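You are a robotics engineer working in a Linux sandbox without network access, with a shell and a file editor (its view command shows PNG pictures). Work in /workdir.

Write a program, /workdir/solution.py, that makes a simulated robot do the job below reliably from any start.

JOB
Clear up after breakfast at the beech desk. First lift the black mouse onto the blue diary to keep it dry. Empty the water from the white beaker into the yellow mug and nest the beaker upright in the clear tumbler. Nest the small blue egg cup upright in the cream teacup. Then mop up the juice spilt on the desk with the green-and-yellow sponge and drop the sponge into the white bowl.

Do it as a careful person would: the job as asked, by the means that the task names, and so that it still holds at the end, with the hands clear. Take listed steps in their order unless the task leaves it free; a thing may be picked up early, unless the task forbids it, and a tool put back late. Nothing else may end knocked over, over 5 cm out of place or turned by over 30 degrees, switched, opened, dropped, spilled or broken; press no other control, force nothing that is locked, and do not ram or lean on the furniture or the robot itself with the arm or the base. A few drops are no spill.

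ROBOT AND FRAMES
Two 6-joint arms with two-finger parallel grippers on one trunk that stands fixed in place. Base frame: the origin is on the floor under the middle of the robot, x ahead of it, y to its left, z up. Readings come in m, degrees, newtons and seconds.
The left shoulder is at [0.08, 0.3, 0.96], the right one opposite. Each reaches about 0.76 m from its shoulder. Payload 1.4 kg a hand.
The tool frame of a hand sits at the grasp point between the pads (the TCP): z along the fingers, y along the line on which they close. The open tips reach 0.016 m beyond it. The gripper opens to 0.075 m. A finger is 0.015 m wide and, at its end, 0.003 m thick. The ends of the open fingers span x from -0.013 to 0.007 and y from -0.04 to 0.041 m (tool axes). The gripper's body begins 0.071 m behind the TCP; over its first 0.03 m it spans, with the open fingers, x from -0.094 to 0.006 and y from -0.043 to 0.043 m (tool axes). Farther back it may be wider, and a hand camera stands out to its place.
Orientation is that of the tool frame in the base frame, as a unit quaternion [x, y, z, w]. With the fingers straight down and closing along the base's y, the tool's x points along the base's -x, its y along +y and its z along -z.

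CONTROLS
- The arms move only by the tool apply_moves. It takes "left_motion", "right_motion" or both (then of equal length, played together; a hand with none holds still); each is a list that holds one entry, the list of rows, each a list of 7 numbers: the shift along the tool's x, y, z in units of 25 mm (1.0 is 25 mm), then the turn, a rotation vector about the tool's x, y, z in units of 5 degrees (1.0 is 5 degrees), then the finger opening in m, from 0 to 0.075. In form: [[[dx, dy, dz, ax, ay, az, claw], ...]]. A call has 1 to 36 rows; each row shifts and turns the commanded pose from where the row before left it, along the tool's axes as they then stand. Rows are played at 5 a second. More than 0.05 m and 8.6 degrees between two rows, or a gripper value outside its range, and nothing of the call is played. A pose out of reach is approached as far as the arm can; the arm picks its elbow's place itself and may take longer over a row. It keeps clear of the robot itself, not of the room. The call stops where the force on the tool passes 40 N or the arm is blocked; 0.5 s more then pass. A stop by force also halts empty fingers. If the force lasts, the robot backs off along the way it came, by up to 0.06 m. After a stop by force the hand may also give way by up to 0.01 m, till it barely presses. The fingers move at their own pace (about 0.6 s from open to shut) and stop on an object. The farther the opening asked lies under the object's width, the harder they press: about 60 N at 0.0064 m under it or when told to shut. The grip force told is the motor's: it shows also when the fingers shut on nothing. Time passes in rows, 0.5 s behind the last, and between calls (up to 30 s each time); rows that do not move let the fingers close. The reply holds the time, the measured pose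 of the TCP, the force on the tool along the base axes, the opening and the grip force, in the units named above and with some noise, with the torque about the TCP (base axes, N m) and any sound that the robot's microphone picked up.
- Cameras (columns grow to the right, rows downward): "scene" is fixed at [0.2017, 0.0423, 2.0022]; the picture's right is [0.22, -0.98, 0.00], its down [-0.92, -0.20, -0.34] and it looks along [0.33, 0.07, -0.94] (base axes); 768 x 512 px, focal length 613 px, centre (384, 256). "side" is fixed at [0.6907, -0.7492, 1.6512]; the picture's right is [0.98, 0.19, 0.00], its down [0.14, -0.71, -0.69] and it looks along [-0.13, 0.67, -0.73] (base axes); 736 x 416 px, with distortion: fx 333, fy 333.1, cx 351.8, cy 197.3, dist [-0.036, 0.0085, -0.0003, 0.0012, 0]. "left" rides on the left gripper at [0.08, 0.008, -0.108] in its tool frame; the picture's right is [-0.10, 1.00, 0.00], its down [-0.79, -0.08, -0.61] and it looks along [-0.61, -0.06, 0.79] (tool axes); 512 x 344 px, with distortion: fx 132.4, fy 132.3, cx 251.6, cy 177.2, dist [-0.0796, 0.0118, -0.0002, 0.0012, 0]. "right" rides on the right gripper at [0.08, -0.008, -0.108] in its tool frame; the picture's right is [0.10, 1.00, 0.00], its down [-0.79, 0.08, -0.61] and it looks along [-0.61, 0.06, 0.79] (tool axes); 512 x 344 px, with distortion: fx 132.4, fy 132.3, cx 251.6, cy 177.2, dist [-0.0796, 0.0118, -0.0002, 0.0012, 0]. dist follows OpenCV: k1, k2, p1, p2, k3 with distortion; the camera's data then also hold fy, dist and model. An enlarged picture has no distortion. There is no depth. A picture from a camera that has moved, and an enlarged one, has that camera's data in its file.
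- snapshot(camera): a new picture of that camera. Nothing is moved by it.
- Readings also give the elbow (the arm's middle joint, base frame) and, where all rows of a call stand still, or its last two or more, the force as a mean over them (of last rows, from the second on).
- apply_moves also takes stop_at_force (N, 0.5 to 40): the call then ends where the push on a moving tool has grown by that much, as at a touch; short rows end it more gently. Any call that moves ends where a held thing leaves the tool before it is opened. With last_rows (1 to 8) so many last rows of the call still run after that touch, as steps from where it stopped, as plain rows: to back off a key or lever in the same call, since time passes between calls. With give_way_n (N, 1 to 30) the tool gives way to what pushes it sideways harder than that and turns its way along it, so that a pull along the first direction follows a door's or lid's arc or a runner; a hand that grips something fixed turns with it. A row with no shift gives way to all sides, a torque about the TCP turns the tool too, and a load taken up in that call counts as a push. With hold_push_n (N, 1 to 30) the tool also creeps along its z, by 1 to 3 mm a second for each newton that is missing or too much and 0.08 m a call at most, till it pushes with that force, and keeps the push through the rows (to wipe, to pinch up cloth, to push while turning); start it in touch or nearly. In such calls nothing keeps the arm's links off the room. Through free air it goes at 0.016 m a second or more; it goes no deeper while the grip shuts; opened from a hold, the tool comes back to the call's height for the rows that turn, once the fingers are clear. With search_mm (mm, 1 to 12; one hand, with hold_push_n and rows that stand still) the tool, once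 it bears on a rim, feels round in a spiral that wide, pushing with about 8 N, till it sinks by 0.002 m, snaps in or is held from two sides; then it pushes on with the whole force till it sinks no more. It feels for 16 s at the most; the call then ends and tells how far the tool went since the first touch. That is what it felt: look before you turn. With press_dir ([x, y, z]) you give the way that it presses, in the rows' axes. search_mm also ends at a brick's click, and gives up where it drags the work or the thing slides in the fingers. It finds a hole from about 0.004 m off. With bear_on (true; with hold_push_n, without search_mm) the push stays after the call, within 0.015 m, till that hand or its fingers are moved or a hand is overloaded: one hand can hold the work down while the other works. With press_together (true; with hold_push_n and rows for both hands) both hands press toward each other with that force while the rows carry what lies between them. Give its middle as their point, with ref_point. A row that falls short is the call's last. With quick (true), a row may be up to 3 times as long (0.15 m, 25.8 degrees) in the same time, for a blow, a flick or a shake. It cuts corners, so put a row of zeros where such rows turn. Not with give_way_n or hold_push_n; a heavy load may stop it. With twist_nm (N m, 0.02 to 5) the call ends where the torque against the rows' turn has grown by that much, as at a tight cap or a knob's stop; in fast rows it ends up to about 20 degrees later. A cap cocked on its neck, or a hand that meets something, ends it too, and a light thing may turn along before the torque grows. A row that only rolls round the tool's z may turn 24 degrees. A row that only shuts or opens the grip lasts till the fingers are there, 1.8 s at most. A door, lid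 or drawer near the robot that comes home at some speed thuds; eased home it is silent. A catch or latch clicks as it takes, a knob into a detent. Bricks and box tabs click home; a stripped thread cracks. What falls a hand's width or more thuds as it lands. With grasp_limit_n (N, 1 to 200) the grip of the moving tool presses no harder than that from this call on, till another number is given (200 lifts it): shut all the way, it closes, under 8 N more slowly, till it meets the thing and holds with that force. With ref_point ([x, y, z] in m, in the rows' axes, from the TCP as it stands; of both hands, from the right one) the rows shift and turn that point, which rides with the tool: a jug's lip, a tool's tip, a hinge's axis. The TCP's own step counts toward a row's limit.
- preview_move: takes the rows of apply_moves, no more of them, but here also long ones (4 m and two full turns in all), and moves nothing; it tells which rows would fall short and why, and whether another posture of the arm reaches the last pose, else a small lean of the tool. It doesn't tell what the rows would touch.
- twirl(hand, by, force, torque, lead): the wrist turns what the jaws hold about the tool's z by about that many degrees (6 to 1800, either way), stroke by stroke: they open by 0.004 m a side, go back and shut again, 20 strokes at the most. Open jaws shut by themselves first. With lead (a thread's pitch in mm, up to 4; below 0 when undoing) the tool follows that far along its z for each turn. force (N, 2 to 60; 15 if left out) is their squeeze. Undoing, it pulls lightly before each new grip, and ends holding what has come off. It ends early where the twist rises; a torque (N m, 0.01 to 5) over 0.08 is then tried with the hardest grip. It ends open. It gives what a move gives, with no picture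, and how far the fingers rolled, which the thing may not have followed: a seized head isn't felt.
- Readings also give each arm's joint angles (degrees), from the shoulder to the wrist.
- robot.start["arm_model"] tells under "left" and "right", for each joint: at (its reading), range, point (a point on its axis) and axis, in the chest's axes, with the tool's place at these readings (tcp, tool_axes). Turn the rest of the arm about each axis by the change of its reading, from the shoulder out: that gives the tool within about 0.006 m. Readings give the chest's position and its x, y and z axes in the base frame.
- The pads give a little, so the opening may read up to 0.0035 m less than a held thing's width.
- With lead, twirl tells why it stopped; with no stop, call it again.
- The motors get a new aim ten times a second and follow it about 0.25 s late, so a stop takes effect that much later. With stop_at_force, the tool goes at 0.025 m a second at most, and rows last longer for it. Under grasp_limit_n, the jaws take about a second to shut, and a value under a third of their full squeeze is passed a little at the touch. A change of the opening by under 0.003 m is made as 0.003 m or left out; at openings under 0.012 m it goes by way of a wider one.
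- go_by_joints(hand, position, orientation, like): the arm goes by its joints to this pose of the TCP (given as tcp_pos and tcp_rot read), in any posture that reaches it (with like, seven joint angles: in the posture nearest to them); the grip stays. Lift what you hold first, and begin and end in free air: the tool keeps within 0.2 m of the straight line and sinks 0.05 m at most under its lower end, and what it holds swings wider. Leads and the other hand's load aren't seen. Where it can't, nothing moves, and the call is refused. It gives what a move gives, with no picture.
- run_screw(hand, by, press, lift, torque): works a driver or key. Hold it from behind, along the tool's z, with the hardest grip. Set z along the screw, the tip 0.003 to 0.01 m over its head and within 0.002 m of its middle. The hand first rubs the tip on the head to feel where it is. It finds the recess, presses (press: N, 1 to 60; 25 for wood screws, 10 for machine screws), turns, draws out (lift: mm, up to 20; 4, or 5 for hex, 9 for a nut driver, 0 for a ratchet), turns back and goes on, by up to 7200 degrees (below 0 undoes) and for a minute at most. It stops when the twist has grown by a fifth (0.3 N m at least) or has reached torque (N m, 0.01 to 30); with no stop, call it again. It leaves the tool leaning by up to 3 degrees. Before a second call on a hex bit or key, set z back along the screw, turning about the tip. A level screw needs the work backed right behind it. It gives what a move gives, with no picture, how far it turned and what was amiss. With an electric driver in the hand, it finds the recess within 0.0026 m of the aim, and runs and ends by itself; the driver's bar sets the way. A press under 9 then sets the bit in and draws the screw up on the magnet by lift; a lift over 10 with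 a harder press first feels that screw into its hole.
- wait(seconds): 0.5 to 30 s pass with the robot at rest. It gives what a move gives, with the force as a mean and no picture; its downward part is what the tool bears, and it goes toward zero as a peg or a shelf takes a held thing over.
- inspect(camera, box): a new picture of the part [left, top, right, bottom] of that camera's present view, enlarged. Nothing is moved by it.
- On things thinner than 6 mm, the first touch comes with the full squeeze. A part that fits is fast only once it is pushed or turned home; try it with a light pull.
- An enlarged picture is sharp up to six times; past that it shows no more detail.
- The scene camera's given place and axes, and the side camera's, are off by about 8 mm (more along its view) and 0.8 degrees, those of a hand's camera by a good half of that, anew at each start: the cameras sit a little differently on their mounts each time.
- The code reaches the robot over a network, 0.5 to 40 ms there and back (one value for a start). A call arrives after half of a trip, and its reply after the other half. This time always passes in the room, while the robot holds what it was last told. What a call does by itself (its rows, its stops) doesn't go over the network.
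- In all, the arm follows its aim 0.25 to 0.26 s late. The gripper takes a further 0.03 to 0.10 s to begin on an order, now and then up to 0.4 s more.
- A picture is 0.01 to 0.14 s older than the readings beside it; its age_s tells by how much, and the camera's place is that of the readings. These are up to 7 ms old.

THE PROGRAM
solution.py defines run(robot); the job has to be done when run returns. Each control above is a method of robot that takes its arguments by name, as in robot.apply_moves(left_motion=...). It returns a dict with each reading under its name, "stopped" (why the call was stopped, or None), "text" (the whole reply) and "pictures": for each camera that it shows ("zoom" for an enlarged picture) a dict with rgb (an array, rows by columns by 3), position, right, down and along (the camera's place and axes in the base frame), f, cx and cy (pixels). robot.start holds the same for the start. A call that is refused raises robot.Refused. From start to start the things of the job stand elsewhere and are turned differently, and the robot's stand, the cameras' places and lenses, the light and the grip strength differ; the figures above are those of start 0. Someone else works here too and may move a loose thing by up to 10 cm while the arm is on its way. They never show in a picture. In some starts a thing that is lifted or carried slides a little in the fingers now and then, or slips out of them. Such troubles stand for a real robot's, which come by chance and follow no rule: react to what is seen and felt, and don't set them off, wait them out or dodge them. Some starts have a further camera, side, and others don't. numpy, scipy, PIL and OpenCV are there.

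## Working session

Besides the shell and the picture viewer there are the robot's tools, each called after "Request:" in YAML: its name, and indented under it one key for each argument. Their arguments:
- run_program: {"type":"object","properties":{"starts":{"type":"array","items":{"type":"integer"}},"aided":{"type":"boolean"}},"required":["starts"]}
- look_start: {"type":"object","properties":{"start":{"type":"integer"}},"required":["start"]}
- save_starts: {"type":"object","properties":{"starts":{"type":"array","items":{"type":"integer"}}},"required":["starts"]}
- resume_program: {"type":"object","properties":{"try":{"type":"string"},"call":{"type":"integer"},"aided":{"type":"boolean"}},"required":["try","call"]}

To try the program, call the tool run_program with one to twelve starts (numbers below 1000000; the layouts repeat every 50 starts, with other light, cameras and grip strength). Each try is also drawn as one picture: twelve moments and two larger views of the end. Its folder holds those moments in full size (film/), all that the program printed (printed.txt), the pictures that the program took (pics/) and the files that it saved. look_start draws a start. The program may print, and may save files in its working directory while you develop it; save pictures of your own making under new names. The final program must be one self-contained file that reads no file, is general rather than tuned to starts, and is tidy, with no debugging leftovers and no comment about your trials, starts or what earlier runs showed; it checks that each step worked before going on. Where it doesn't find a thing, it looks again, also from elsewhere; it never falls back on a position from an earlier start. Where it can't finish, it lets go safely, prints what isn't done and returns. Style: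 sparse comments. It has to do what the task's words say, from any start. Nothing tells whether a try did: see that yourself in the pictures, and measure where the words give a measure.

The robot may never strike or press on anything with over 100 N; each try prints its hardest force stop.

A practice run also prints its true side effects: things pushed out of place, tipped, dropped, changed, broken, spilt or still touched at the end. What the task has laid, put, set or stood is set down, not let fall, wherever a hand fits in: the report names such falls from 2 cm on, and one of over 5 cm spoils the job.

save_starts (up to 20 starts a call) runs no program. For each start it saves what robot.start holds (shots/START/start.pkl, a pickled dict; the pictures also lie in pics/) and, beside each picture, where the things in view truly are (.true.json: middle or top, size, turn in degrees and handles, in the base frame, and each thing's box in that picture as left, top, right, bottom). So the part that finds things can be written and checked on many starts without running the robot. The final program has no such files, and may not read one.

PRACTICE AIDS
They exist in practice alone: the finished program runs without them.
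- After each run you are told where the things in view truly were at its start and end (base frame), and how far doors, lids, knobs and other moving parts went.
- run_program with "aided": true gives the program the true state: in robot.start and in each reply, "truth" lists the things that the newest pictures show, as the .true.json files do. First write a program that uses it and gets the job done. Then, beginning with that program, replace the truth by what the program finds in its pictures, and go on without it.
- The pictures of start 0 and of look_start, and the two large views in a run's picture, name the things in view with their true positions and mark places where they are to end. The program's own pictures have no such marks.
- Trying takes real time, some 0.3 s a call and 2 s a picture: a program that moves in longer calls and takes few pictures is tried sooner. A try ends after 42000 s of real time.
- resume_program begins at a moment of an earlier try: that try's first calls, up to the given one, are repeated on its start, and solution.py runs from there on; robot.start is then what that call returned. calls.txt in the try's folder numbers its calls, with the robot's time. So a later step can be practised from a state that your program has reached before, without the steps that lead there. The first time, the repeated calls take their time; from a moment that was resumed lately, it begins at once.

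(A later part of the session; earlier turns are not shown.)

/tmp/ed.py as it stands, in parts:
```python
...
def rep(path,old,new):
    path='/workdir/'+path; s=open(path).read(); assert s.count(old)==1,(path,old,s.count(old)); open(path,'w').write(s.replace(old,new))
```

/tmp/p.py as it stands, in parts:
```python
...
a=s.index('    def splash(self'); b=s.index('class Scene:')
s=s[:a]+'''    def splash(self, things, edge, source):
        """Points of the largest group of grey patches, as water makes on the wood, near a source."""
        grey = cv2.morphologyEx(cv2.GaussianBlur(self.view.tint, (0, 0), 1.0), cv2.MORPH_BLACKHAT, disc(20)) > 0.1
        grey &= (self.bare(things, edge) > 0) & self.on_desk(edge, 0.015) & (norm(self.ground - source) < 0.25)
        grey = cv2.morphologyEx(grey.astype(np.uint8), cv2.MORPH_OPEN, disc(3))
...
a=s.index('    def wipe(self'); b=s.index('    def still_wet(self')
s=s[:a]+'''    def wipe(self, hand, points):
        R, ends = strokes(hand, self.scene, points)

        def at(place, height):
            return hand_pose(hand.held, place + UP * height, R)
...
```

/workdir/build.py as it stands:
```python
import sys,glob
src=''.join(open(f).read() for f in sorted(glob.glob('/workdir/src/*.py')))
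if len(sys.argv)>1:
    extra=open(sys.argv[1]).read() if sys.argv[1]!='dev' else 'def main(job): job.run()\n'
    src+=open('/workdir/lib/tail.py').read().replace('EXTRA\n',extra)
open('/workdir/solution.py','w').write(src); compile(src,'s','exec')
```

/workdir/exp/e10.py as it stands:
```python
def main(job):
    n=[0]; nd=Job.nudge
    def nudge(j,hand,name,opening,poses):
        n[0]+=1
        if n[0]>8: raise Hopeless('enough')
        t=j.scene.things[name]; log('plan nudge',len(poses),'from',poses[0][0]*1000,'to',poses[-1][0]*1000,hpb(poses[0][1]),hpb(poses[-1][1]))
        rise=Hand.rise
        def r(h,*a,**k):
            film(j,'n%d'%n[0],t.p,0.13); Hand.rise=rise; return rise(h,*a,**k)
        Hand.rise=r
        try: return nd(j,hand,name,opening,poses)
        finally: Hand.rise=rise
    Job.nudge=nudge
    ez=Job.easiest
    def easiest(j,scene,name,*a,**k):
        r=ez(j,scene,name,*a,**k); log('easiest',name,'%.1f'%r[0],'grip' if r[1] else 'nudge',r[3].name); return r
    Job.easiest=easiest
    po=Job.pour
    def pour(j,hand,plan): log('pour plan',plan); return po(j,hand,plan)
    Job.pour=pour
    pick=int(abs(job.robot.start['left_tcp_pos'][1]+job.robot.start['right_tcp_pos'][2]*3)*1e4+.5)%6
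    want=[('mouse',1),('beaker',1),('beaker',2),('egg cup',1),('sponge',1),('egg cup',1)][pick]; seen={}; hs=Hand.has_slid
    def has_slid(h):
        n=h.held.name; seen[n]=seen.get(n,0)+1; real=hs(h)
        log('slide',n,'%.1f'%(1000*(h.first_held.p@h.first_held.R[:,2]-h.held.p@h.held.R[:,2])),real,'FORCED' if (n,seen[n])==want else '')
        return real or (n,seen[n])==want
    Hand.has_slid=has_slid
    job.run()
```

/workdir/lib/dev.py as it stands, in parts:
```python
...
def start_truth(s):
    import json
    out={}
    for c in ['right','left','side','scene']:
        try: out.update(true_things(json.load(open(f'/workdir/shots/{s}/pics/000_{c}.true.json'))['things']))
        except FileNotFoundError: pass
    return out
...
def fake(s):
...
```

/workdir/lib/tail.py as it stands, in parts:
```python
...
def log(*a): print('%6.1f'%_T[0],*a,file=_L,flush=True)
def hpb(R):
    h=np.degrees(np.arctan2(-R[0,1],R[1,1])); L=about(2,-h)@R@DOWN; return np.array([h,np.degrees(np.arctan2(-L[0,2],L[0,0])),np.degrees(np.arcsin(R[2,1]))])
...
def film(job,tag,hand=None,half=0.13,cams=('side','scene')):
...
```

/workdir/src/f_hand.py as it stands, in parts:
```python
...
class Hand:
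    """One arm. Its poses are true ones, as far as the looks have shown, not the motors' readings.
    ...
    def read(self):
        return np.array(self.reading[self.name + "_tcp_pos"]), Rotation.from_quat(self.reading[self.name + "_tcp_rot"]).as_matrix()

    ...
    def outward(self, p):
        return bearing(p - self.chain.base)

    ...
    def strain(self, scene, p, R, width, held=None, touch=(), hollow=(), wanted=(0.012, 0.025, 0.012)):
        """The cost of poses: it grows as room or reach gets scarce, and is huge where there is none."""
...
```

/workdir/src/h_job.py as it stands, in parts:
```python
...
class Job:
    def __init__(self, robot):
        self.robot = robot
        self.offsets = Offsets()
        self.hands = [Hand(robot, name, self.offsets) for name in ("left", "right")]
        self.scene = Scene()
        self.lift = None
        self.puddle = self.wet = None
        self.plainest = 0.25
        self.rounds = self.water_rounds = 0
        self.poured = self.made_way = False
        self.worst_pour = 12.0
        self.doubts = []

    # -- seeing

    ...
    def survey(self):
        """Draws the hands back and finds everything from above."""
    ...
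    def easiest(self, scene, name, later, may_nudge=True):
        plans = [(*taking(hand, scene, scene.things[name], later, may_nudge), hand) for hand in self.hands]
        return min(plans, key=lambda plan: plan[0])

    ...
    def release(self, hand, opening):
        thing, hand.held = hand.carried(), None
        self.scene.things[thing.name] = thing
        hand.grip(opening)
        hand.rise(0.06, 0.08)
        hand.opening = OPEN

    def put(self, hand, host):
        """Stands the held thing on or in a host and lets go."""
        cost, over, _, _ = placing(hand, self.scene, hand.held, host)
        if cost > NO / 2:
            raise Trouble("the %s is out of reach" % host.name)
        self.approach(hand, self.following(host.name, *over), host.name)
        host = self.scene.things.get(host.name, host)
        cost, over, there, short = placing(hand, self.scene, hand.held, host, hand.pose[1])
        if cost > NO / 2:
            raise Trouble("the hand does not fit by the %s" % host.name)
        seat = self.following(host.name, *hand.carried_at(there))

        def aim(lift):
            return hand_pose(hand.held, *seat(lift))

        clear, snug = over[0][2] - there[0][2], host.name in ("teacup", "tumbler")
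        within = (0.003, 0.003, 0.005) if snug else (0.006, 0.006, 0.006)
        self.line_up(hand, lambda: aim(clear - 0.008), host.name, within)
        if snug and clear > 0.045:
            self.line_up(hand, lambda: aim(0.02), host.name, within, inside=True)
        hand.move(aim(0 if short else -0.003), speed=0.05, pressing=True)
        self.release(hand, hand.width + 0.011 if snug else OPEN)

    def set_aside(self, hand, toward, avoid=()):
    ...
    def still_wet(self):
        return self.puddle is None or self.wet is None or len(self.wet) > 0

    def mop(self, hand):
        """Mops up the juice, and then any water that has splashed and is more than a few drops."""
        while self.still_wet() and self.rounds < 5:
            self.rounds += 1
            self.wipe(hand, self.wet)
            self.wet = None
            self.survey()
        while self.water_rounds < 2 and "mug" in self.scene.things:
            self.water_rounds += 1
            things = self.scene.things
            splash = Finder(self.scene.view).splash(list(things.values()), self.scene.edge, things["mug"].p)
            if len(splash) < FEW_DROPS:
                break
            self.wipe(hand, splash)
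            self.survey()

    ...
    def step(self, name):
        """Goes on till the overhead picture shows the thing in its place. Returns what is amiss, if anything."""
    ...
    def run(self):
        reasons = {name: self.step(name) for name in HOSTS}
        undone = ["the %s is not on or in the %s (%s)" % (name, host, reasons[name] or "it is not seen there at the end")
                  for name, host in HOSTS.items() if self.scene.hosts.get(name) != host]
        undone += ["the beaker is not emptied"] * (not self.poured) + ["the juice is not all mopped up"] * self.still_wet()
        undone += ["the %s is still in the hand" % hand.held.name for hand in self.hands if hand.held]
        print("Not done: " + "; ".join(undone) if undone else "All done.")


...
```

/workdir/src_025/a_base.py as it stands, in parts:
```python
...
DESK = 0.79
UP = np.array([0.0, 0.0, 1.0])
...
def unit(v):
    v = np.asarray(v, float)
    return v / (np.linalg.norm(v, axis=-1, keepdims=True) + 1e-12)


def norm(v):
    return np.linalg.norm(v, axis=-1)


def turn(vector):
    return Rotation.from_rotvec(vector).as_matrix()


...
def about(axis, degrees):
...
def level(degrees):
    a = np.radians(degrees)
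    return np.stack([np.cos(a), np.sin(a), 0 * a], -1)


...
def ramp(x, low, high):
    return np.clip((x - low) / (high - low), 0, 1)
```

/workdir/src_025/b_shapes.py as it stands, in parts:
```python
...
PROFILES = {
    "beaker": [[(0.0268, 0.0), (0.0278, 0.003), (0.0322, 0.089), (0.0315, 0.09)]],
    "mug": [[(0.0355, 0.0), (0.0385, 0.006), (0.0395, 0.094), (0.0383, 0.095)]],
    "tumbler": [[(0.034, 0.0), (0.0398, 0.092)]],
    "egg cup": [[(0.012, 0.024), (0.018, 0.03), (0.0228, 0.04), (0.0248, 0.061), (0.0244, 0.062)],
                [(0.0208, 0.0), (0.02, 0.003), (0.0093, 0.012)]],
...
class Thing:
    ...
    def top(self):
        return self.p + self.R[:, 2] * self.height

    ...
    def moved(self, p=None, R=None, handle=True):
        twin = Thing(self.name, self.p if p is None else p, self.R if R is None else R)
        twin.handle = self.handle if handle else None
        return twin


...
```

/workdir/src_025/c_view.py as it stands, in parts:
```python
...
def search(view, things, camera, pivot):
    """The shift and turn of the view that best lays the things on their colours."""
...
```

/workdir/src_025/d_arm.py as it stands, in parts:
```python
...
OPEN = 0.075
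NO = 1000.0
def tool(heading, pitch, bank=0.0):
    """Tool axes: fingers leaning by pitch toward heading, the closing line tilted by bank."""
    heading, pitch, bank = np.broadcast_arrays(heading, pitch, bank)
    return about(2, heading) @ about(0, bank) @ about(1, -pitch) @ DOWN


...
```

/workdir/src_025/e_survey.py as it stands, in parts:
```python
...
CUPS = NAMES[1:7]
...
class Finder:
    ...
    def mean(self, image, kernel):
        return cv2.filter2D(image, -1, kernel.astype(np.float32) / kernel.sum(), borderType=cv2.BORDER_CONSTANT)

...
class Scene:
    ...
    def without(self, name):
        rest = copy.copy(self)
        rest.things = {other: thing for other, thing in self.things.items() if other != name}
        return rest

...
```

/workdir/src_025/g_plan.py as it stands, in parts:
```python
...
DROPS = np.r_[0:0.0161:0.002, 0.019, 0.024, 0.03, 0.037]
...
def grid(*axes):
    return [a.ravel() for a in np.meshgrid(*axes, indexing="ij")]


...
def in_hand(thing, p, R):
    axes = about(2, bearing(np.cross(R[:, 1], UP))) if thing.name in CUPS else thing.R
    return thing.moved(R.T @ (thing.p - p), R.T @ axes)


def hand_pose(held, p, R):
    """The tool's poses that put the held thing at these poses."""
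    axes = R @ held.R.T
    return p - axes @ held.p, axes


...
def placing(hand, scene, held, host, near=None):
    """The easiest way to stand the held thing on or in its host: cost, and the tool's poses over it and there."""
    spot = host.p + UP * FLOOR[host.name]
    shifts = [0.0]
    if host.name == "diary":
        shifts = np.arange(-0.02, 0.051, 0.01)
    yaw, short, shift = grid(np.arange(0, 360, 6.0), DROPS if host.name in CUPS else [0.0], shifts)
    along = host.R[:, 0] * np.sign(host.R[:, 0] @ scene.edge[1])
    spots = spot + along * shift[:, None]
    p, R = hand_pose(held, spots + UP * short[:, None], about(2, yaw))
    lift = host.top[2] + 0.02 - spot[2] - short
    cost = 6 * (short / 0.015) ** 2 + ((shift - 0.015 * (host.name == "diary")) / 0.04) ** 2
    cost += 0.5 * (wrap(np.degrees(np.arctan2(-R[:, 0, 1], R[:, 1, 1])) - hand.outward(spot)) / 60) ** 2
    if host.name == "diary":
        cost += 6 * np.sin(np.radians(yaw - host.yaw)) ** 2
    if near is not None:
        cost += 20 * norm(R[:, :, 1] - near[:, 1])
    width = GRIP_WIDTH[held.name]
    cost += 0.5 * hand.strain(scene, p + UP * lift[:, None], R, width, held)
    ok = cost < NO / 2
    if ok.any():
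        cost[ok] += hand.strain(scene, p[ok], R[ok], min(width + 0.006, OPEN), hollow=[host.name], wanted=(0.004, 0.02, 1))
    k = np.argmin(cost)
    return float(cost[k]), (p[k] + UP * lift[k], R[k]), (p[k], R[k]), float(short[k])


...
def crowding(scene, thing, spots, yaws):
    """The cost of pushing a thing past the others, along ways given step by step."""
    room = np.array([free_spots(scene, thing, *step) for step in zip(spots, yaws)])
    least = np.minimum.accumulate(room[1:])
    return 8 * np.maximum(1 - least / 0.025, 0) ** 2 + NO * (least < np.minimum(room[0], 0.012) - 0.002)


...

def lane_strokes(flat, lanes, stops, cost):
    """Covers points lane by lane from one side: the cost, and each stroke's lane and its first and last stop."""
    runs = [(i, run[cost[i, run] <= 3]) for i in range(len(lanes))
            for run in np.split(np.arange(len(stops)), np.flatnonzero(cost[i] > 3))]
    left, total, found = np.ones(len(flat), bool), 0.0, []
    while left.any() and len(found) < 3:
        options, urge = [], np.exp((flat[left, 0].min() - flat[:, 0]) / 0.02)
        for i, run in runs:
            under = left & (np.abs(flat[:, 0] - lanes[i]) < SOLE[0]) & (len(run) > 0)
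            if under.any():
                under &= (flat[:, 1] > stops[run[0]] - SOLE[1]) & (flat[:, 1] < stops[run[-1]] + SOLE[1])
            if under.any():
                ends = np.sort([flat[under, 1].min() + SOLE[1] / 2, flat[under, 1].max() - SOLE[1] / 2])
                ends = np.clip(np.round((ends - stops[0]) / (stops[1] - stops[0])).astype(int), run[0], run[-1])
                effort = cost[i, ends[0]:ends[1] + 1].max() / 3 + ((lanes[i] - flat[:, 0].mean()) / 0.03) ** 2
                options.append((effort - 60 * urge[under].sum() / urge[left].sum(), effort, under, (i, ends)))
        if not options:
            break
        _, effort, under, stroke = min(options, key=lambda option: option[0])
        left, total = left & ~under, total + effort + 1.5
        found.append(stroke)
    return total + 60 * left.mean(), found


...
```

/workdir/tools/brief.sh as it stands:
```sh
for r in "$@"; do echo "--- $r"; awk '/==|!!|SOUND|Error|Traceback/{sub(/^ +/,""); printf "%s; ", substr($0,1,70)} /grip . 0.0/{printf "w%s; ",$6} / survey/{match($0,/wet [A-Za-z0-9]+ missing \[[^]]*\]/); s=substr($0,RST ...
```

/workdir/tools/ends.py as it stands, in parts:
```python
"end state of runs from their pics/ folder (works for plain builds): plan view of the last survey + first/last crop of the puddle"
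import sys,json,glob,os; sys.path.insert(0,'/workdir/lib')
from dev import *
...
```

View /workdir/view/a.png

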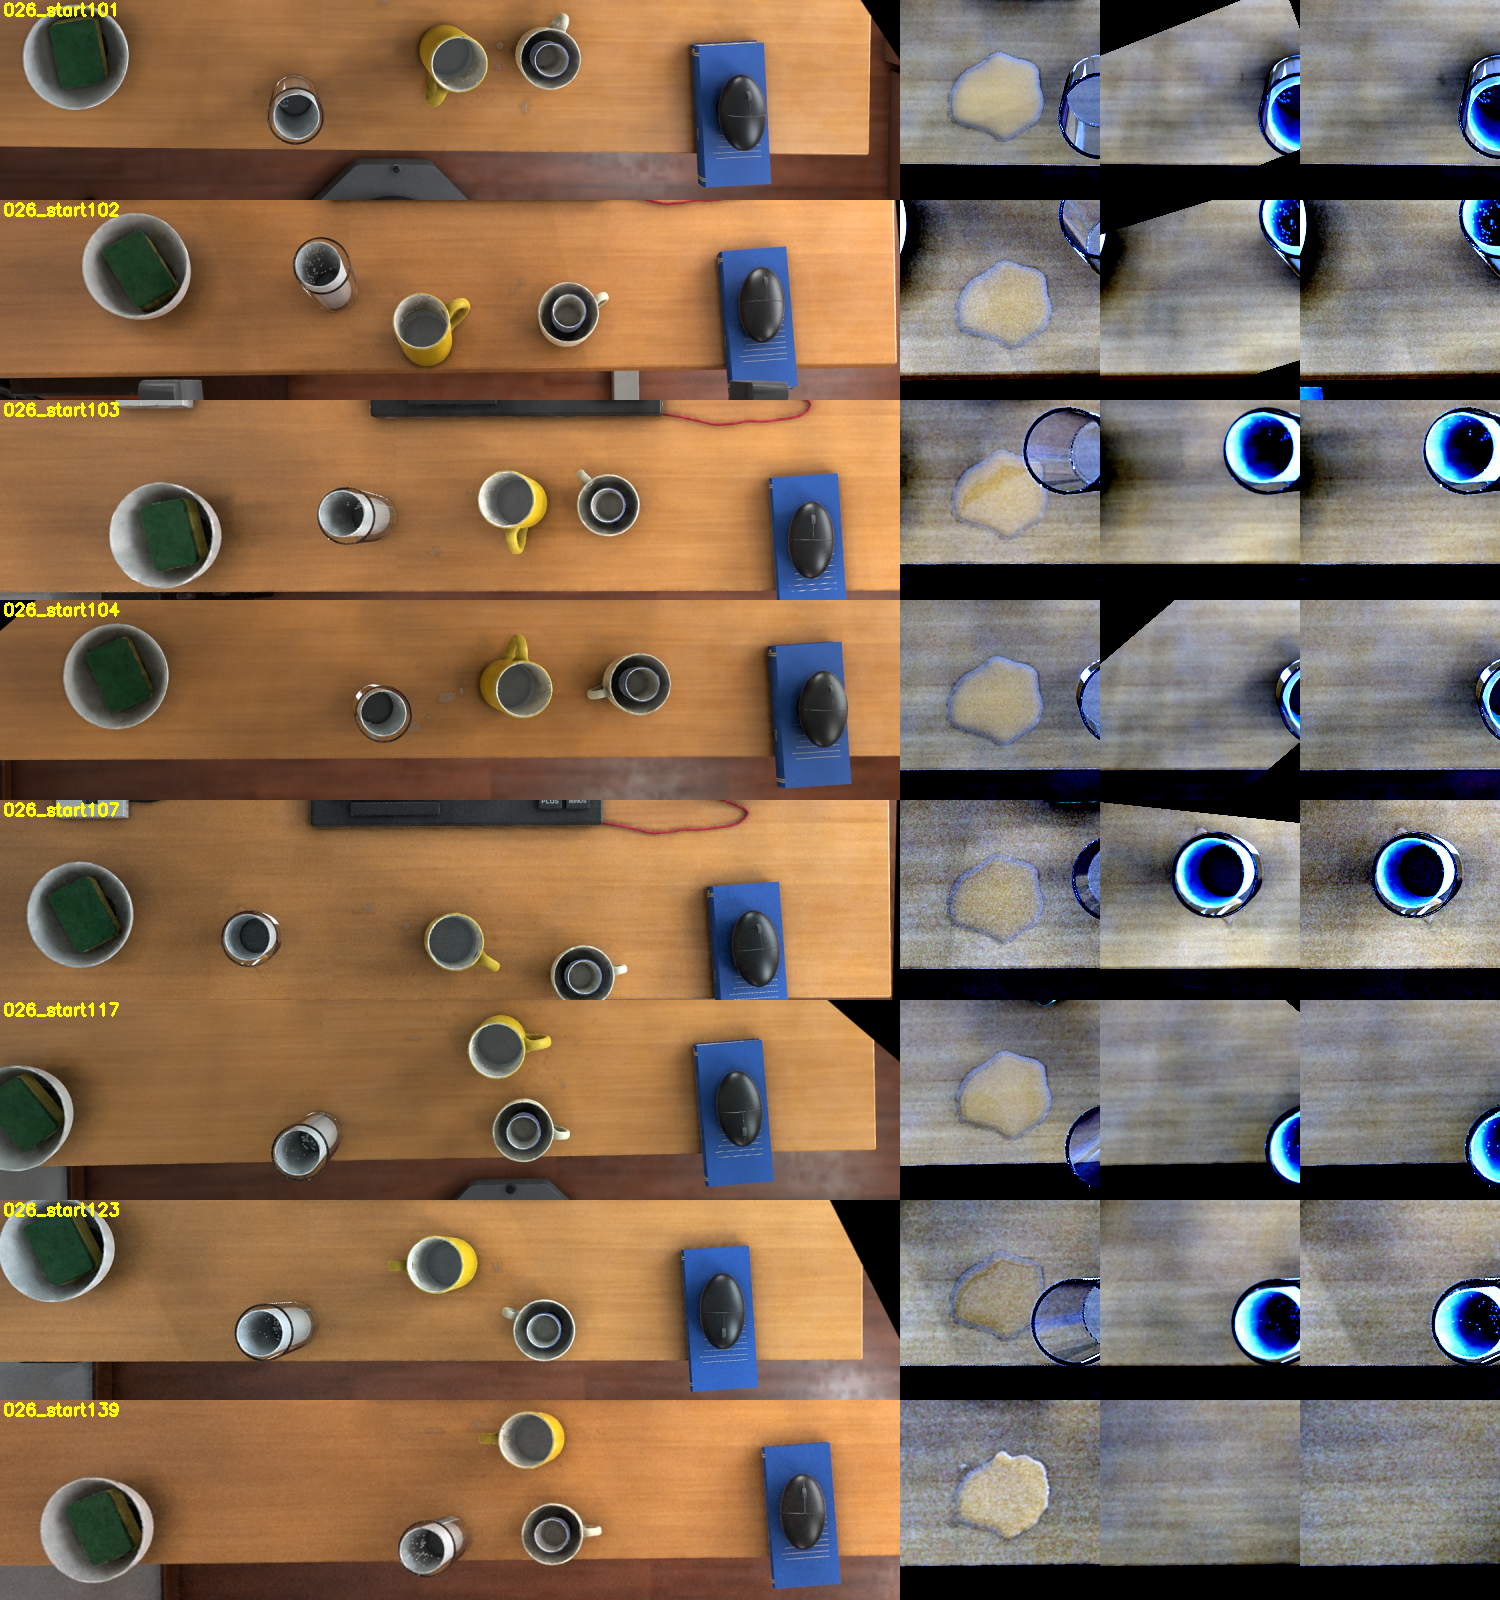

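```bash
cd /workdir && grep -E "easiest|survey|held|== " runs/026_start101/log.txt | awk '$1>200' | cut -c1-150 | sed 's/ d\[.*held/ held/' | awk '!/look/ || NR%3==0' | head -50; cat > tools/moved.py <<'E'
import re,sys,numpy as np
for d in sys.argv[1:]:
    try: L=open(d+'/log.txt').read().splitlines()
    except: continue
    last={}; touched=set(); ev=''
    for l in L:
        m=re.search(r'== (grasp|nudge) \w+ (...)',l)
        if m: ev=m.group(1)+' '+m.group(2); cur=m.group(2)
        if 'grip' in l and ' 0.0 ->' in l or '== nudge' in l: touched.add(cur)
        if 'survey' in l:
            now={n:np.array([float(x),float(y)]) for n,x,y in re.findall(r'(\w{3})\((-?\d+),(-?\d+)',l)}
            for n in now:
                if n in last and n not in touched and np.linalg.norm(now[n]-last[n])>20: print(d[5:],l[:6],n,now[n]-last[n],'after',ev)
            last.update(now); touched={n for n in touched if n not in now}
E
python3 tools/moved.py runs/01[1-8]_* runs/02[0-6]_*
```

```text
 212.9 survey048 ['beaker', 'egg cup', 'mouse'] wet 853 missing [] dia(579,-387,3) bow(676,583) tea(672,-98) mug(673,40) tum(599,269) bea(601,269) egg
 212.9 easiest sponge 16.7 nudge left
 212.9 == nudge left sponge
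 242.9 survey052 ['beaker', 'egg cup', 'mouse'] wet 853 missing [] dia(579,-387,3) bow(676,583) tea(672,-98) mug(673,40) tum(599,269) bea(599,268) egg
 242.9 easiest sponge 6.1 grip left
 242.9 == grasp left sponge
 262.6 look057 l held[-3.8  1.4 29. ][ 0.1 -1.5  0.4] w32.1 spo:0.70/60 spo:0.73/60 bea:1.00/65 mug:0.79/16
 262.6 == mop left 
 262.6 == wipe left 
 267.2 look058 l held[-4.1  1.6 30.4][ 0.  -0.2  0.1] w32.1 spo:0.70/60 spo:0.70/60 bea:0.84/21 mou:0.67/22 dia:0.
 301.7 survey061 ['beaker', 'egg cup', 'mouse'] wet 0 missing ['sponge'] dia(579,-387,3) bow(676,583) tea(672,-98) mug(673,40) tum(599,269) bea(601,26
 301.7 == set_aside left 
 301.7 == put left spot
 310.1 look062 l held[-2.7  2.2 31.4][ 0.  -0.2  0.3] w32.1 spo:0.72/60 spo:0.68/58 mug:0.91/76 tum:0.78/18
 324.1 survey065 ['beaker', 'egg cup', 'mouse'] wet 0 missing [] dia(579,-387,3) bow(676,583) tea(672,-98) mug(673,40) tum(599,269) bea(599,268) egg(6
 324.1 easiest sponge 9.2 grip left
 324.1 == grasp left sponge
 353.1 look070 l held[ 4.8 -0.  32.1][0. 0. 0.] w27.6 spo:0.19/62 spo:0.49/61 bea:0.94/40 mug:0.97/65
 353.1 == mop left 
 353.1 == set_aside left 
 353.1 == put left spot
 358.0 look073 l held[ 2.7 -1.9 39. ][ 2.  -2.1  1.5] w27.6 spo:0.46/65 spo:0.57/63 bea:0.98/42 mug:0.87/40
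 369.7 survey075 ['beaker', 'egg cup', 'mouse'] wet 0 missing [] dia(579,-387,3) bow(676,583) tea(672,-98) mug(673,40) tum(599,269) bea(599,268) egg(6
 369.7 easiest sponge 7.3 grip left
 369.7 == grasp left sponge
 396.1 == mop left 
 396.1 == set_aside left 
 396.1 == put left spot
 397.5 look081 l held[ 6.7 -0.8 33.9][ 0.  -0.3 -0.1] w29.1 spo:0.51/64 spo:0.58/61 bea:0.90/46 mug:0.88/58
 409.7 survey083 ['beaker', 'egg cup', 'mouse'] wet 0 missing [] dia(579,-387,3) bow(676,583) tea(672,-98) mug(673,40) tum(599,269) bea(599,268) egg(6
 409.7 easiest sponge 9.5 grip left
 409.7 == grasp left sponge
 435.3 == mop left 
 435.3 == put left bowl
 443.2 look090 l held[ 2.7 -2.2 37. ][ 0.1 -0.  -0.1] w29.4 spo:0.67/63 spo:0.65/62 bow:0.98/88
 458.8 survey092 ['beaker', 'egg cup', 'mouse', 'sponge'] wet 0 missing [] dia(579,-387,3) bow(676,583) tea(672,-98) mug(673,40) tum(599,269) bea(601,
015_start10  260.8 egg [74.  8.] after grasp egg
015_start2   32.6 egg [-79.  56.] after grasp egg
017_start10  182.9 egg [ 68. -10.] after grasp egg
017_start17  133.7 egg [ 55. -63.] after grasp egg
021_start66  129.3 egg [ 14. -53.] after grasp egg
021_start75  188.9 egg [ 15. -50.] after grasp egg
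021_start75  188.9 mou [-263.   -7.] after grasp egg
021_start75  221.5 mou [263.   7.] after grasp egg
022_start129  107.7 tum [-47.  35.] after grasp bea
022_start133  135.2 egg [ 51. -20.] after grasp egg
024_start35   89.2 mug [37. 88.] after grasp bea
024_start62  153.6 egg [ 60. -54.] after grasp egg
025_start61  147.8 egg [24. 66.] after grasp egg
025_start71   62.5 tum [79. 59.] after grasp bea
026_start102  234.8 egg [ 64. -23.] after grasp egg
026_start107   54.4 tum [ 4. 93.] after grasp mou
```

```bash
cd /workdir && export OMP_NUM_THREADS=1 && cp -r src src_026 && python3 - <<'E'
import re,glob,numpy as np
# distance tumbler / bowl to the puddle's middle, from the logs
for d in sorted(glob.glob('runs/025_*')):
    L=open(d+'/log.txt').read()
    w=np.array(re.search(r'strokes \d+ \[([^\]]*)\]',L).group(1).split(),float)
    s=[l for l in L.splitlines() if 'survey' in l][0]
    T={n:np.array([float(x),float(y)]) for n,x,y in re.findall(r'(\w{3})\((-?\d+),(-?\d+)',s)}
    print(d[5:],{n:int(np.linalg.norm(T[n]-w)) for n in ('tum','bow','bea','spo')}, w-T['dia'])
import sys; sys.path.insert(0,'lib'); from dev import *
r=[]
for s in range(40):
    T=start_truth(s); w=T['diary'].p+[0.0,0.762,0]; r.append([norm((T[n].p-w)[:2])*1000 for n in ('tumbler','bowl','beaker')])
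print(np.sort(np.array(r),0)[:6].round())
print(PROFILES['tumbler'],PROFILES['beaker'],PROFILES['bowl'])
E
grep -n "def about" -A8 src/a_base.py; grep -n "def turn" -A5 src/a_base.py | head -20; grep -n "def tool" -A6 src/*.py | head -20
```

```text
025_start0 {'tum': 165, 'bow': 236, 'bea': 191, 'spo': 156} [  5.4 755.7]
025_start10 {'tum': 188, 'bow': 184, 'bea': 246, 'spo': 158} [ 21.6 751.5]
025_start131 {'tum': 190, 'bow': 248, 'bea': 202, 'spo': 128} [  6.5 755. ]
025_start134 {'tum': 134, 'bow': 299, 'bea': 248, 'spo': 140} [ -9.2 755. ]
025_start61 {'tum': 121, 'bow': 258, 'bea': 269, 'spo': 123} [ -1.8 755.5]
025_start62 {'tum': 115, 'bow': 227, 'bea': 214, 'spo': 150} [  9.6 754.7]
025_start66 {'tum': 204, 'bow': 241, 'bea': 116, 'spo': 174} [  8.7 756.2]
025_start71 {'tum': 158, 'bow': 157, 'bea': 213, 'spo': 147} [  3.1 754.3]
[[111. 148. 124.]
 [120. 150. 173.]
 [122. 158. 196.]
 [123. 159. 200.]
 [123. 167. 211.]
 [123. 173. 213.]]
[[(0.034, 0.0), (0.0398, 0.092)]] [[(0.0268, 0.0), (0.0278, 0.003), (0.0322, 0.089), (0.0315, 0.09)]] [[(0.036, 0.0), (0.053, 0.016), (0.0655, 0.035), (0.0728, 0.052), (0.075, 0.067), (0.0738, 0.068)]]
40:def about(axis, degrees):
41-    a, i, j = np.radians(degrees), (axis + 1) % 3, (axis + 2) % 3
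42-    R = np.zeros(np.shape(a) + (3, 3))
43-    R[..., axis, axis] = 1
44-    R[..., i, i] = R[..., j, j] = np.cos(a)
45-    R[..., j, i], R[..., i, j] = np.sin(a), -np.sin(a)
46-    return R
47-
48-
32:def turn(vector):
33-    return Rotation.from_rotvec(vector).as_matrix()
34-
35-
36:def turn_of(matrix):
37-    return Rotation.from_matrix(matrix).as_rotvec()
38-
39-
40-def about(axis, degrees):
41-    a, i, j = np.radians(degrees), (axis + 1) % 3, (axis + 2) % 3
src/d_arm.py:10:def tool(heading, pitch, bank=0.0):
src/d_arm.py-11-    """Tool axes: fingers leaning by pitch toward heading, the closing line tilted by bank."""
src/d_arm.py-12-    heading, pitch, bank = np.broadcast_arrays(heading, pitch, bank)
src/d_arm.py-13-    return about(2, heading) @ about(0, bank) @ about(1, -pitch) @ DOWN
src/d_arm.py-14-
src/d_arm.py-15-
src/d_arm.py-16-class Chain:
--
src/d_arm.py:106:def tool_view(picture, p, R):
src/d_arm.py-107-    """A hand camera's picture with the camera's place in tool axes."""
src/d_arm.py-108-    view = View(picture)
src/d_arm.py-109-    view.p, view.R = R.T @ (view.p - p), R.T @ view.R
src/d_arm.py-110-    return view
src/d_arm.py-111-
src/d_arm.py-112-
```

```bash
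cd /workdir && export OMP_NUM_THREADS=1 && python3 - <<'E'
import sys; sys.path.insert(0,'/workdir/lib')
from ed import *
rep('src/g_plan.py','''    shifts = [0.0]
    if host.name == "diary":
        shifts = np.arange(-0.02, 0.051, 0.01)
    yaw, short, shift = grid(np.arange(0, 360, 6.0), DROPS if host.name in CUPS else [0.0], shifts)
    along = host.R[:, 0] * np.sign(host.R[:, 0] @ scene.edge[1])
    spots = spot + along * shift[:, None]
    p, R = hand_pose(held, spots + UP * short[:, None], about(2, yaw))
    lift = host.top[2] + 0.02 - spot[2] - short
    cost = 6 * (short / 0.015) ** 2 + ((shift - 0.015 * (host.name == "diary")) / 0.04) ** 2
''','''    drops, shifts, leans = DROPS if host.name in CUPS else [0.0], [0.0], [0.0]
    if host.name == "diary":
        shifts = np.arange(-0.02, 0.051, 0.01)
    if host.name == "bowl":
        drops, leans = DROPS[::3], [0.0, 9.0, 18.0, 27.0]
    yaw, short, shift, lean = grid(np.arange(0, 360, 6.0), drops, shifts, leans)
    along = host.R[:, 0] * np.sign(host.R[:, 0] @ scene.edge[1])
    spots = spot + along * shift[:, None] + UP * (short + 0.045 * np.sin(np.radians(lean)))[:, None]
    p, R = hand_pose(held, spots, turn(level(hand.outward(spot) - 90) * np.radians(lean)[:, None]) @ about(2, yaw))
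    lift = host.top[2] + 0.02 - spot[2] - short
    cost = 6 * (short / 0.015) ** 2 + ((shift - 0.015 * (host.name == "diary")) / 0.04) ** 2 + (lean / 4.5) ** 2
''')
rep('src/g_plan.py','''def lane_strokes(''','''def way_out(hand, scene, cup, puddle):
    """The easiest shift that takes a cup, with the hand at it, clear of the puddle; None if there is none."""
    length, angle = grid(np.arange(0.03, 0.15, 0.01), np.arange(0, 360, 10.0))
    ways = level(angle) * length[:, None] * np.linspace(0, 1, 8)[:, None, None]
    clear = norm(cup.p + ways[-1][:, None] - puddle).min(1) - cup.radius
    p, R = hand.pose
    cost = length / 0.03 + 30 * ramp(clear, 0.025, -0.04) + crowding(scene, cup, cup.p + ways, np.zeros(ways.shape[:2]))[-1]
    cost += hand.strain(scene.without(cup.name), p + ways, R, hand.width).max(0)
    return ways[-1, np.argmin(cost)] if cost.min() < NO / 2 else None


def lane_strokes(''')
rep('src/h_job.py','''        self.release(hand, hand.width + 0.011 if snug else OPEN)
''','''        if host.name == "tumbler" and self.in_puddle(host):
            self.slide_clear(hand, self.scene.things[host.name])
        self.release(hand, hand.width + 0.011 if snug else OPEN)

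    def in_puddle(self, thing):
        return self.puddle is not None and norm(self.puddle - thing.p).min() < 0.032

    def slide_clear(self, hand, cup):
        """Slides a cup out of the puddle, by the thing that is held inside it."""
        shift = way_out(hand, self.scene, cup, self.puddle)
        if shift is not None:
            p, R = hand.pose
            for beyond in (0.006, 0.002):
                hand.move((p + shift + beyond * unit(shift), R), speed=0.03, pressing=True)
            self.scene.things[cup.name] = cup.moved(cup.p + shift)
''')
rep('src/h_job.py','''        undone += ["the %s is still in the hand"''','''        undone += ["juice may be left under the %s" % name for name in self.covering]
        undone += ["the %s is still in the hand"''')
rep('src/h_job.py','''        self.doubts = []

    # -- seeing''','''        self.doubts, self.covering = [], []

    # -- seeing''')
rep('src/h_job.py','''        while self.still_wet() and self.rounds < 5:
''','''        self.covering = [name for name, thing in self.scene.things.items() if self.in_puddle(thing)]
        while self.still_wet() and self.rounds < 5:
''')
open('exp/e11.py','w').write('''
def main(job):
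    # forced: pretend the puddle lies under the tumbler; then only beaker (no pour) and sponge
    job.survey(); job.poured=True; T=job.scene.things
    sc=Job.slide_clear
    def slide(j,hand,cup):
        real=j.puddle
        if not ip(j,cup): j.puddle=real-real.mean(0)+cup.p+[0.0,0.02,0]
        log('== slide',ip(j,cup),way_out(hand,j.scene,cup,j.puddle)); film(j,'a',cup.p+UP*.05,0.15)
        mv=Hand.move; k=[0]
        def move(h,*a,**kw):
            mv(h,*a,**kw); k[0]+=1; film(j,'b%d'%k[0],cup.p+UP*.05,0.18)
        Hand.move=move
        try: sc(j,hand,cup)
        finally: Hand.move=mv; j.puddle=real
    Job.slide_clear=slide; ip=Job.in_puddle; Job.in_puddle=lambda j,t:t.name=='tumbler'
    log(job.step('beaker')); Job.in_puddle=ip
    pl=placing
    def placing2(h,s,held,host,near=None):
        r=pl(h,s,held,host,near)
        if h.held is held and host.name=='bowl': log('placing bowl %.1f'%r[0],hpb(r[2][1]),r[3])
        return r
    globals()['placing']=placing2
    if ip(job,T['tumbler']) or job.scene.things['bowl'].p[0]>0.64 or True: log(job.step('sponge'))
''')
E
cat > /tmp/t.py <<'E'
import sys; sys.path.insert(0,'/workdir/lib'); from dev import *
import time
for s in (1,23,34,7,12):
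    sc,L,Rr=fake(s); T=sc.things
    for pitch in (25,35,45):
        sp=T['sponge'].moved(np.array([.6,.3,DESK]),np.eye(3)); R=tool(0,pitch); held=in_hand(sp,sp.p+UP*0.033,R); t0=time.time()
        c,over,there,short=placing(L,sc.without('sponge'),held,T['bowl']); print(s,pitch,'%.1f'%c,np.round(hpb(there[1])),short,'%.2fs'%(time.time()-t0),end=' | ')
    job=Job.__new__(Job); job.poured=True; job.worst_pour=12; job.hands=[L,Rr]
    c,g,nu,H=job.easiest(sc,'beaker',job.effort,False); held=in_hand(T['beaker'],*g); rest=sc.without('beaker')
    there=placing(H,rest,held,T['tumbler'])[2]; Hand.pose=property(lambda h:there); Hand.width=0.062
    pud=T['tumbler'].p+np.array([[x,y+0.02,0] for x in np.arange(-.045,.046,.003) for y in np.arange(-.045,.046,.003) if np.hypot(x,y)<.046]); t0=time.time()
    print(way_out(H,rest,T['tumbler'],pud),'%.2fs'%(time.time()-t0))
E
python3 /tmp/t.py
```

```text
1 25 36.5 [24. 52.  0.] 0.0 0.02s | 1 35 16.5 [24. 53.  0.] 0.0 0.02s | 1 45 4.5 [24. 54.  0.] 0.0 0.04s | [-0.   -0.09  0.  ] 0.28s
23 25 37.2 [24. 52. -1.] 0.0 0.01s | 23 35 17.1 [24. 53. -1.] 0.0 0.02s | 23 45 5.1 [24. 54. -0.] 0.0 0.03s | [-0.   -0.09  0.  ] 0.27s
34 25 36.5 [30. 52. -1.] 0.0 0.02s | 34 35 16.4 [30. 53. -1.] 0.0 0.03s | 34 45 4.4 [30. 54. -0.] 0.0 0.04s | [ 0.017 -0.098  0.   ] 0.28s
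7 25 16.0 [30. 43. -1.] 0.0 0.04s | 7 35 4.0 [30. 44. -0.] 0.0 0.05s | 7 45 0.0 [30. 45.  0.] 0.0 0.06s | [-0.   -0.09  0.  ] 0.30s
12 25 0.0 [24. 25.  0.] 0.0 0.07s | 12 35 0.0 [24. 35.  0.] 0.0 0.08s | 12 45 0.0 [24. 45.  0.] 0.0 0.08s | [-0.   -0.09  0.  ] 0.31s
```

```bash
cd /workdir && python3 build.py exp/e11.py && python3 -c "import ast;ast.parse(open('solution.py').read())"
```

```text
(no output)
```

Request:
run_program:
  starts: [107,101,34]
  aided: true

```text
start 107: the program ran to its end; ended at 205 s after 148 calls; force stops 0; side effects: tumbler was pushed out of place; picture: runs/027_start107/film.png
truly, at the start (base frame, m): computer mouse middle [0.64, -0.26, 0.81], turned -90.0 degrees; diary middle [0.525, -0.387, 0.8], turned 2.0 degrees; tape water cup middle [0.652, 0.035, 0.835], turned 92.0 degrees; mug middle [0.541, 0.036, 0.837], turned -122.0 degrees; tumbler middle [0.552, 0.242, 0.836], turned 113.0 degrees; egg cup middle [0.646, -0.177, 0.821], turned -142.0 degrees; teacup middle [0.501, -0.145, 0.821], turned -81.0 degrees; sponge middle [0.658, 0.264, 0.806]; cereal bowl middle [0.591, 0.58, 0.824], turned 85.0 degrees; audio lead middle [0.726, -0.301, 0.792]; keyboard key y middle [0.768, 0.216, 0.817], slid to -0.0 (shut 0.0, open 0.002); keyboard space key middle [0.743, 0.132, 0.818], slid to -0.0 (shut 0.0, open 0.002); keyboard key x middle [0.768, 0.196, 0.817], slid to -0.0 (shut 0.0, open 0.002); keyboard key c middle [0.768, 0.177, 0.818], slid to -0.0 (shut 0.0, open 0.002); keyboard minus key middle [0.751, -0.133, 0.82], slid to -0.0 (shut 0.0, open 0.002); keyboard key v middle [0.768, 0.157, 0.818], slid to -0.0 (shut 0.0, open 0.002)
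truly, at the end (base frame, m): computer mouse middle [0.64, -0.26, 0.81], turned -90.0 degrees; diary middle [0.525, -0.387, 0.8], turned 2.0 degrees; tape water cup middle [0.584, 0.154, 0.847], turned 123.0 degrees; mug middle [0.541, 0.036, 0.837], turned -122.0 degrees; tumbler middle [0.583, 0.158, 0.836], turned 116.0 degrees; egg cup middle [0.646, -0.177, 0.821], turned -142.0 degrees; teacup middle [0.501, -0.145, 0.821], turned -81.0 degrees; sponge middle [0.593, 0.583, 0.83]; cereal bowl middle [0.591, 0.58, 0.824], turned 84.0 degrees; audio lead middle [0.726, -0.301, 0.792]
truly, parts that move: keyboard key y slides from 0 (shut) to 2 (open) mm: -0 at the start, -0 to -0 on the way, -0 at the end; keyboard space key slides from 0 (shut) to 2 (open) mm: -0 at the start, -0 to -0 on the way, -0 at the end; keyboard key x slides from 0 (shut) to 2 (open) mm: -0 at the start, -0 to -0 on the way, -0 at the end; keyboard key c slides from 0 (shut) to 2 (open) mm: -0 at the start, -0 to -0 on the way, -0 at the end; keyboard minus key slides from 0 (shut) to 2 (open) mm: -0 at the start, -0 to -0 on the way, -0 at the end; keyboard key v slides from 0 (shut) to 2 (open) mm: -0 at the start, -0 to -0 on the way, -0 at the end; keyboard plus key slides from 0 (shut) to 2 (open) mm: -0 at the start, -0 to -0 on the way, -0 at the end; keyboard right key slides from 0 (shut) to 2 (open) mm: -0 at the start, -0 to -0 on the way, -0 at the end
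sim 204 real 1722

start 101: the program ran to its end; ended at 190 s after 130 calls; force stops 0; side effects: tumbler was pushed out of place; picture: runs/027_start101/film.png
truly, at the start (base frame, m): computer mouse middle [0.686, -0.252, 0.81], turned -169.0 degrees; diary middle [0.575, -0.387, 0.8], turned 2.0 degrees; tape water cup middle [0.589, 0.162, 0.835], turned 160.0 degrees; mug middle [0.648, 0.048, 0.837], turned 154.0 degrees; tumbler middle [0.588, 0.265, 0.836], turned -3.0 degrees; egg cup middle [0.597, -0.241, 0.821], turned -22.0 degrees; teacup middle [0.676, -0.103, 0.821], turned -25.0 degrees; sponge middle [0.72, 0.327, 0.806]; cereal bowl middle [0.662, 0.578, 0.824], turned 4.0 degrees; audio lead middle [0.776, -0.301, 0.792]; keyboard space key middle [0.793, 0.132, 0.818], slid to -0.0 (shut 0.0, open 0.002); keyboard key y middle [0.818, 0.216, 0.817], slid to -0.0 (shut 0.0, open 0.002); keyboard key x middle [0.818, 0.196, 0.817], slid to -0.0 (shut 0.0, open 0.002); keyboard minus key middle [0.801, -0.133, 0.82], slid to -0.0 (shut 0.0, open 0.002); keyboard key c middle [0.818, 0.177, 0.818], slid to -0.0 (shut 0.0, open 0.002); keyboard key v middle [0.818, 0.157, 0.818], slid to -0.0 (shut 0.0, open 0.002)
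truly, at the end (base frame, m): computer mouse middle [0.686, -0.252, 0.81], turned -169.0 degrees; diary middle [0.575, -0.387, 0.8], turned 2.0 degrees; tape water cup middle [0.589, 0.173, 0.847], turned 158.0 degrees; mug middle [0.648, 0.048, 0.837], turned 154.0 degrees; tumbler middle [0.587, 0.174, 0.836], turned 6.0 degrees; egg cup middle [0.597, -0.241, 0.821], turned -22.0 degrees; teacup middle [0.676, -0.103, 0.821], turned -25.0 degrees; sponge middle [0.663, 0.579, 0.831]; cereal bowl middle [0.662, 0.578, 0.824], turned 4.0 degrees
truly, parts that move: keyboard space key slides from 0 (shut) to 2 (open) mm: -0 at the start, -0 to -0 on the way, -0 at the end; keyboard key y slides from 0 (shut) to 2 (open) mm: -0 at the start, -0 to -0 on the way, -0 at the end; keyboard key x slides from 0 (shut) to 2 (open) mm: -0 at the start, -0 to -0 on the way, -0 at the end; keyboard minus key slides from 0 (shut) to 2 (open) mm: -0 at the start, -0 to -0 on the way, -0 at the end; keyboard key c slides from 0 (shut) to 2 (open) mm: -0 at the start, -0 to -0 on the way, -0 at the end; keyboard key v slides from 0 (shut) to 2 (open) mm: -0 at the start, -0 to -0 on the way, -0 at the end; keyboard key a slides from 0 (shut) to 2 (open) mm: -0 at the start, -0 to -0 on the way, -0 at the end; keyboard key s slides from 0 (shut) to 2 (open) mm: -0 at the start, -0 to -0 on the way, -0 at the end
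sim 190 real 1749

start 34: the program ran to its end; ended at 150 s after 124 calls; force stops 0; side effects: tumbler was pushed out of place; picture: runs/027_start34/film.png
truly, at the start (base frame, m): computer mouse middle [0.678, -0.324, 0.81], turned -89.0 degrees; diary middle [0.575, -0.437, 0.8], turned 2.0 degrees; tape water cup middle [0.715, 0.11, 0.835], turned 110.0 degrees; mug middle [0.579, -0.008, 0.837], turned 114.0 degrees; tumbler middle [0.596, 0.185, 0.836], turned 13.0 degrees; egg cup middle [0.674, -0.237, 0.821], turned -89.0 degrees; teacup middle [0.557, -0.166, 0.821], turned 7.0 degrees; sponge middle [0.709, 0.371, 0.806]; cereal bowl middle [0.646, 0.607, 0.824], turned 124.0 degrees; audio lead middle [0.776, -0.351, 0.792]; keyboard minus key middle [0.801, -0.183, 0.82], slid to -0.0 (shut 0.0, open 0.002); keyboard plus key middle [0.801, -0.143, 0.82], slid to -0.0 (shut 0.0, open 0.002); keyboard key y middle [0.818, 0.166, 0.817], slid to -0.0 (shut 0.0, open 0.002)
truly, at the end (base frame, m): computer mouse middle [0.678, -0.324, 0.81], turned -89.0 degrees; diary middle [0.575, -0.437, 0.8], turned 2.0 degrees; tape water cup middle [0.631, 0.098, 0.847], turned 90.0 degrees; mug middle [0.579, -0.008, 0.837], turned 114.0 degrees; tumbler middle [0.627, 0.1, 0.836], turned 12.0 degrees; egg cup middle [0.674, -0.237, 0.821], turned -89.0 degrees; teacup middle [0.557, -0.166, 0.821], turned 7.0 degrees; sponge middle [0.65, 0.608, 0.831]; cereal bowl middle [0.646, 0.607, 0.824], turned 124.0 degrees
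truly, parts that move: keyboard minus key slides from 0 (shut) to 2 (open) mm: -0 at the start, -0 to -0 on the way, -0 at the end; keyboard plus key slides from 0 (shut) to 2 (open) mm: -0 at the start, -0 to -0 on the way, -0 at the end; keyboard key y slides from 0 (shut) to 2 (open) mm: -0 at the start, -0 to -0 on the way, -0 at the end; keyboard key x slides from 0 (shut) to 2 (open) mm: -0 at the start, -0 to -0 on the way, -0 at the end; keyboard key c slides from 0 (shut) to 2 (open) mm: -0 at the start, -0 to -0 on the way, -0 at the end; keyboard space key slides from 0 (shut) to 2 (open) mm: -0 at the start, -0 to -0 on the way, -0 at the end; keyboard key a slides from 0 (shut) to 2 (open) mm: -0 at the start, -0 to -0 on the way, -0 at the end; keyboard key v slides from 0 (shut) to 2 (open) mm: -0 at the start, -0 to -0 on the way, -0 at the end
sim 149 real 1196
```

```bash
cd /workdir; for s in 107 101 34; do grep -E "survey|slide|placing|Trouble" runs/027_start$s/log.txt | sed 's/dia(.*tum(/tum(/; s/egg(.*//' | cut -c1-150; done; python3 - <<'E'
import cv2,glob,numpy as np
rows=[]
for s in (107,101,34):
    fs=sorted(glob.glob('runs/027_start%d/film_*'%s)); fs=[f for f in fs if 'side' in f] or fs
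    rows.append(np.hstack([cv2.resize(cv2.imread(f),(400,240)) for f in fs[:3]]))
cv2.imwrite('view/a.png',np.vstack(rows))
E
```

```text
   3.5 survey001 [] wet 805 missing [] tum(542,228) bea(644,21) 
  40.1 !! Trouble the left hand was stopped: stopped in row 8 (left hand): the held thing left the tool; the commanded pose is now the measured one
  46.4 survey009 [] wet 829 missing [] tum(542,228) bea(636,24) 
  75.8 == slide True [ 0.  -0.1  0. ]
  89.4 survey017 ['beaker'] wet 845 missing [] tum(573,145) bea(575,144) 
 129.9 survey021 ['beaker'] wet 845 missing [] tum(573,145) bea(575,144) 
 182.4 survey030 ['beaker'] wet 0 missing ['sponge'] tum(573,145) bea(575,144) 
 182.4 placing bowl 0.0 [30.5 46.1  0.1] 0.0
 182.4 placing bowl 0.0 [30.5 46.1  0.1] 0.0
 192.1 placing bowl 0.3 [30.5 46.   0.1] 0.0
 204.2 survey034 ['beaker', 'sponge'] wet 0 missing [] tum(573,145) bea(576,142) 
   3.7 survey001 [] wet 853 missing [] tum(599,269) bea(599,164) 
  44.5 == slide True [-0.  -0.1  0. ]
  58.1 survey011 ['beaker'] wet 853 missing [] tum(598,177) bea(597,176) 
 109.9 survey015 ['beaker'] wet 853 missing [] tum(598,177) bea(597,176) 
 165.1 survey024 ['beaker'] wet 0 missing ['sponge'] tum(598,177) bea(597,176) 
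 165.1 placing bowl 4.3 [24.9 54.   0.5] 0.0
 165.1 placing bowl 4.3 [24.9 54.   0.5] 0.0
 175.4 placing bowl 4.6 [24.8 54.2  0.4] 0.0
 189.8 survey028 ['beaker', 'sponge'] wet 0 missing [] tum(598,177) bea(597,176) 
   3.5 survey001 [] wet 861 missing [] tum(593,186) bea(713,111) 
  53.2 == slide True [ 0.  -0.1  0. ]
  67.2 survey016 ['beaker'] wet 861 missing [] tum(625,101) bea(629,96) 
 124.7 survey027 ['beaker'] wet 0 missing ['sponge'] tum(625,101) bea(629,96) 
 124.7 placing bowl 1.8 [37.  52.9 -6.4] 0.0
 124.7 placing bowl 1.8 [37.  52.9 -6.4] 0.0
 135.3 placing bowl 2.6 [37.1 53.3 -6.6] 0.0
 149.2 survey030 ['beaker', 'sponge'] wet 0 missing [] tum(625,101) bea(629,96) 
```

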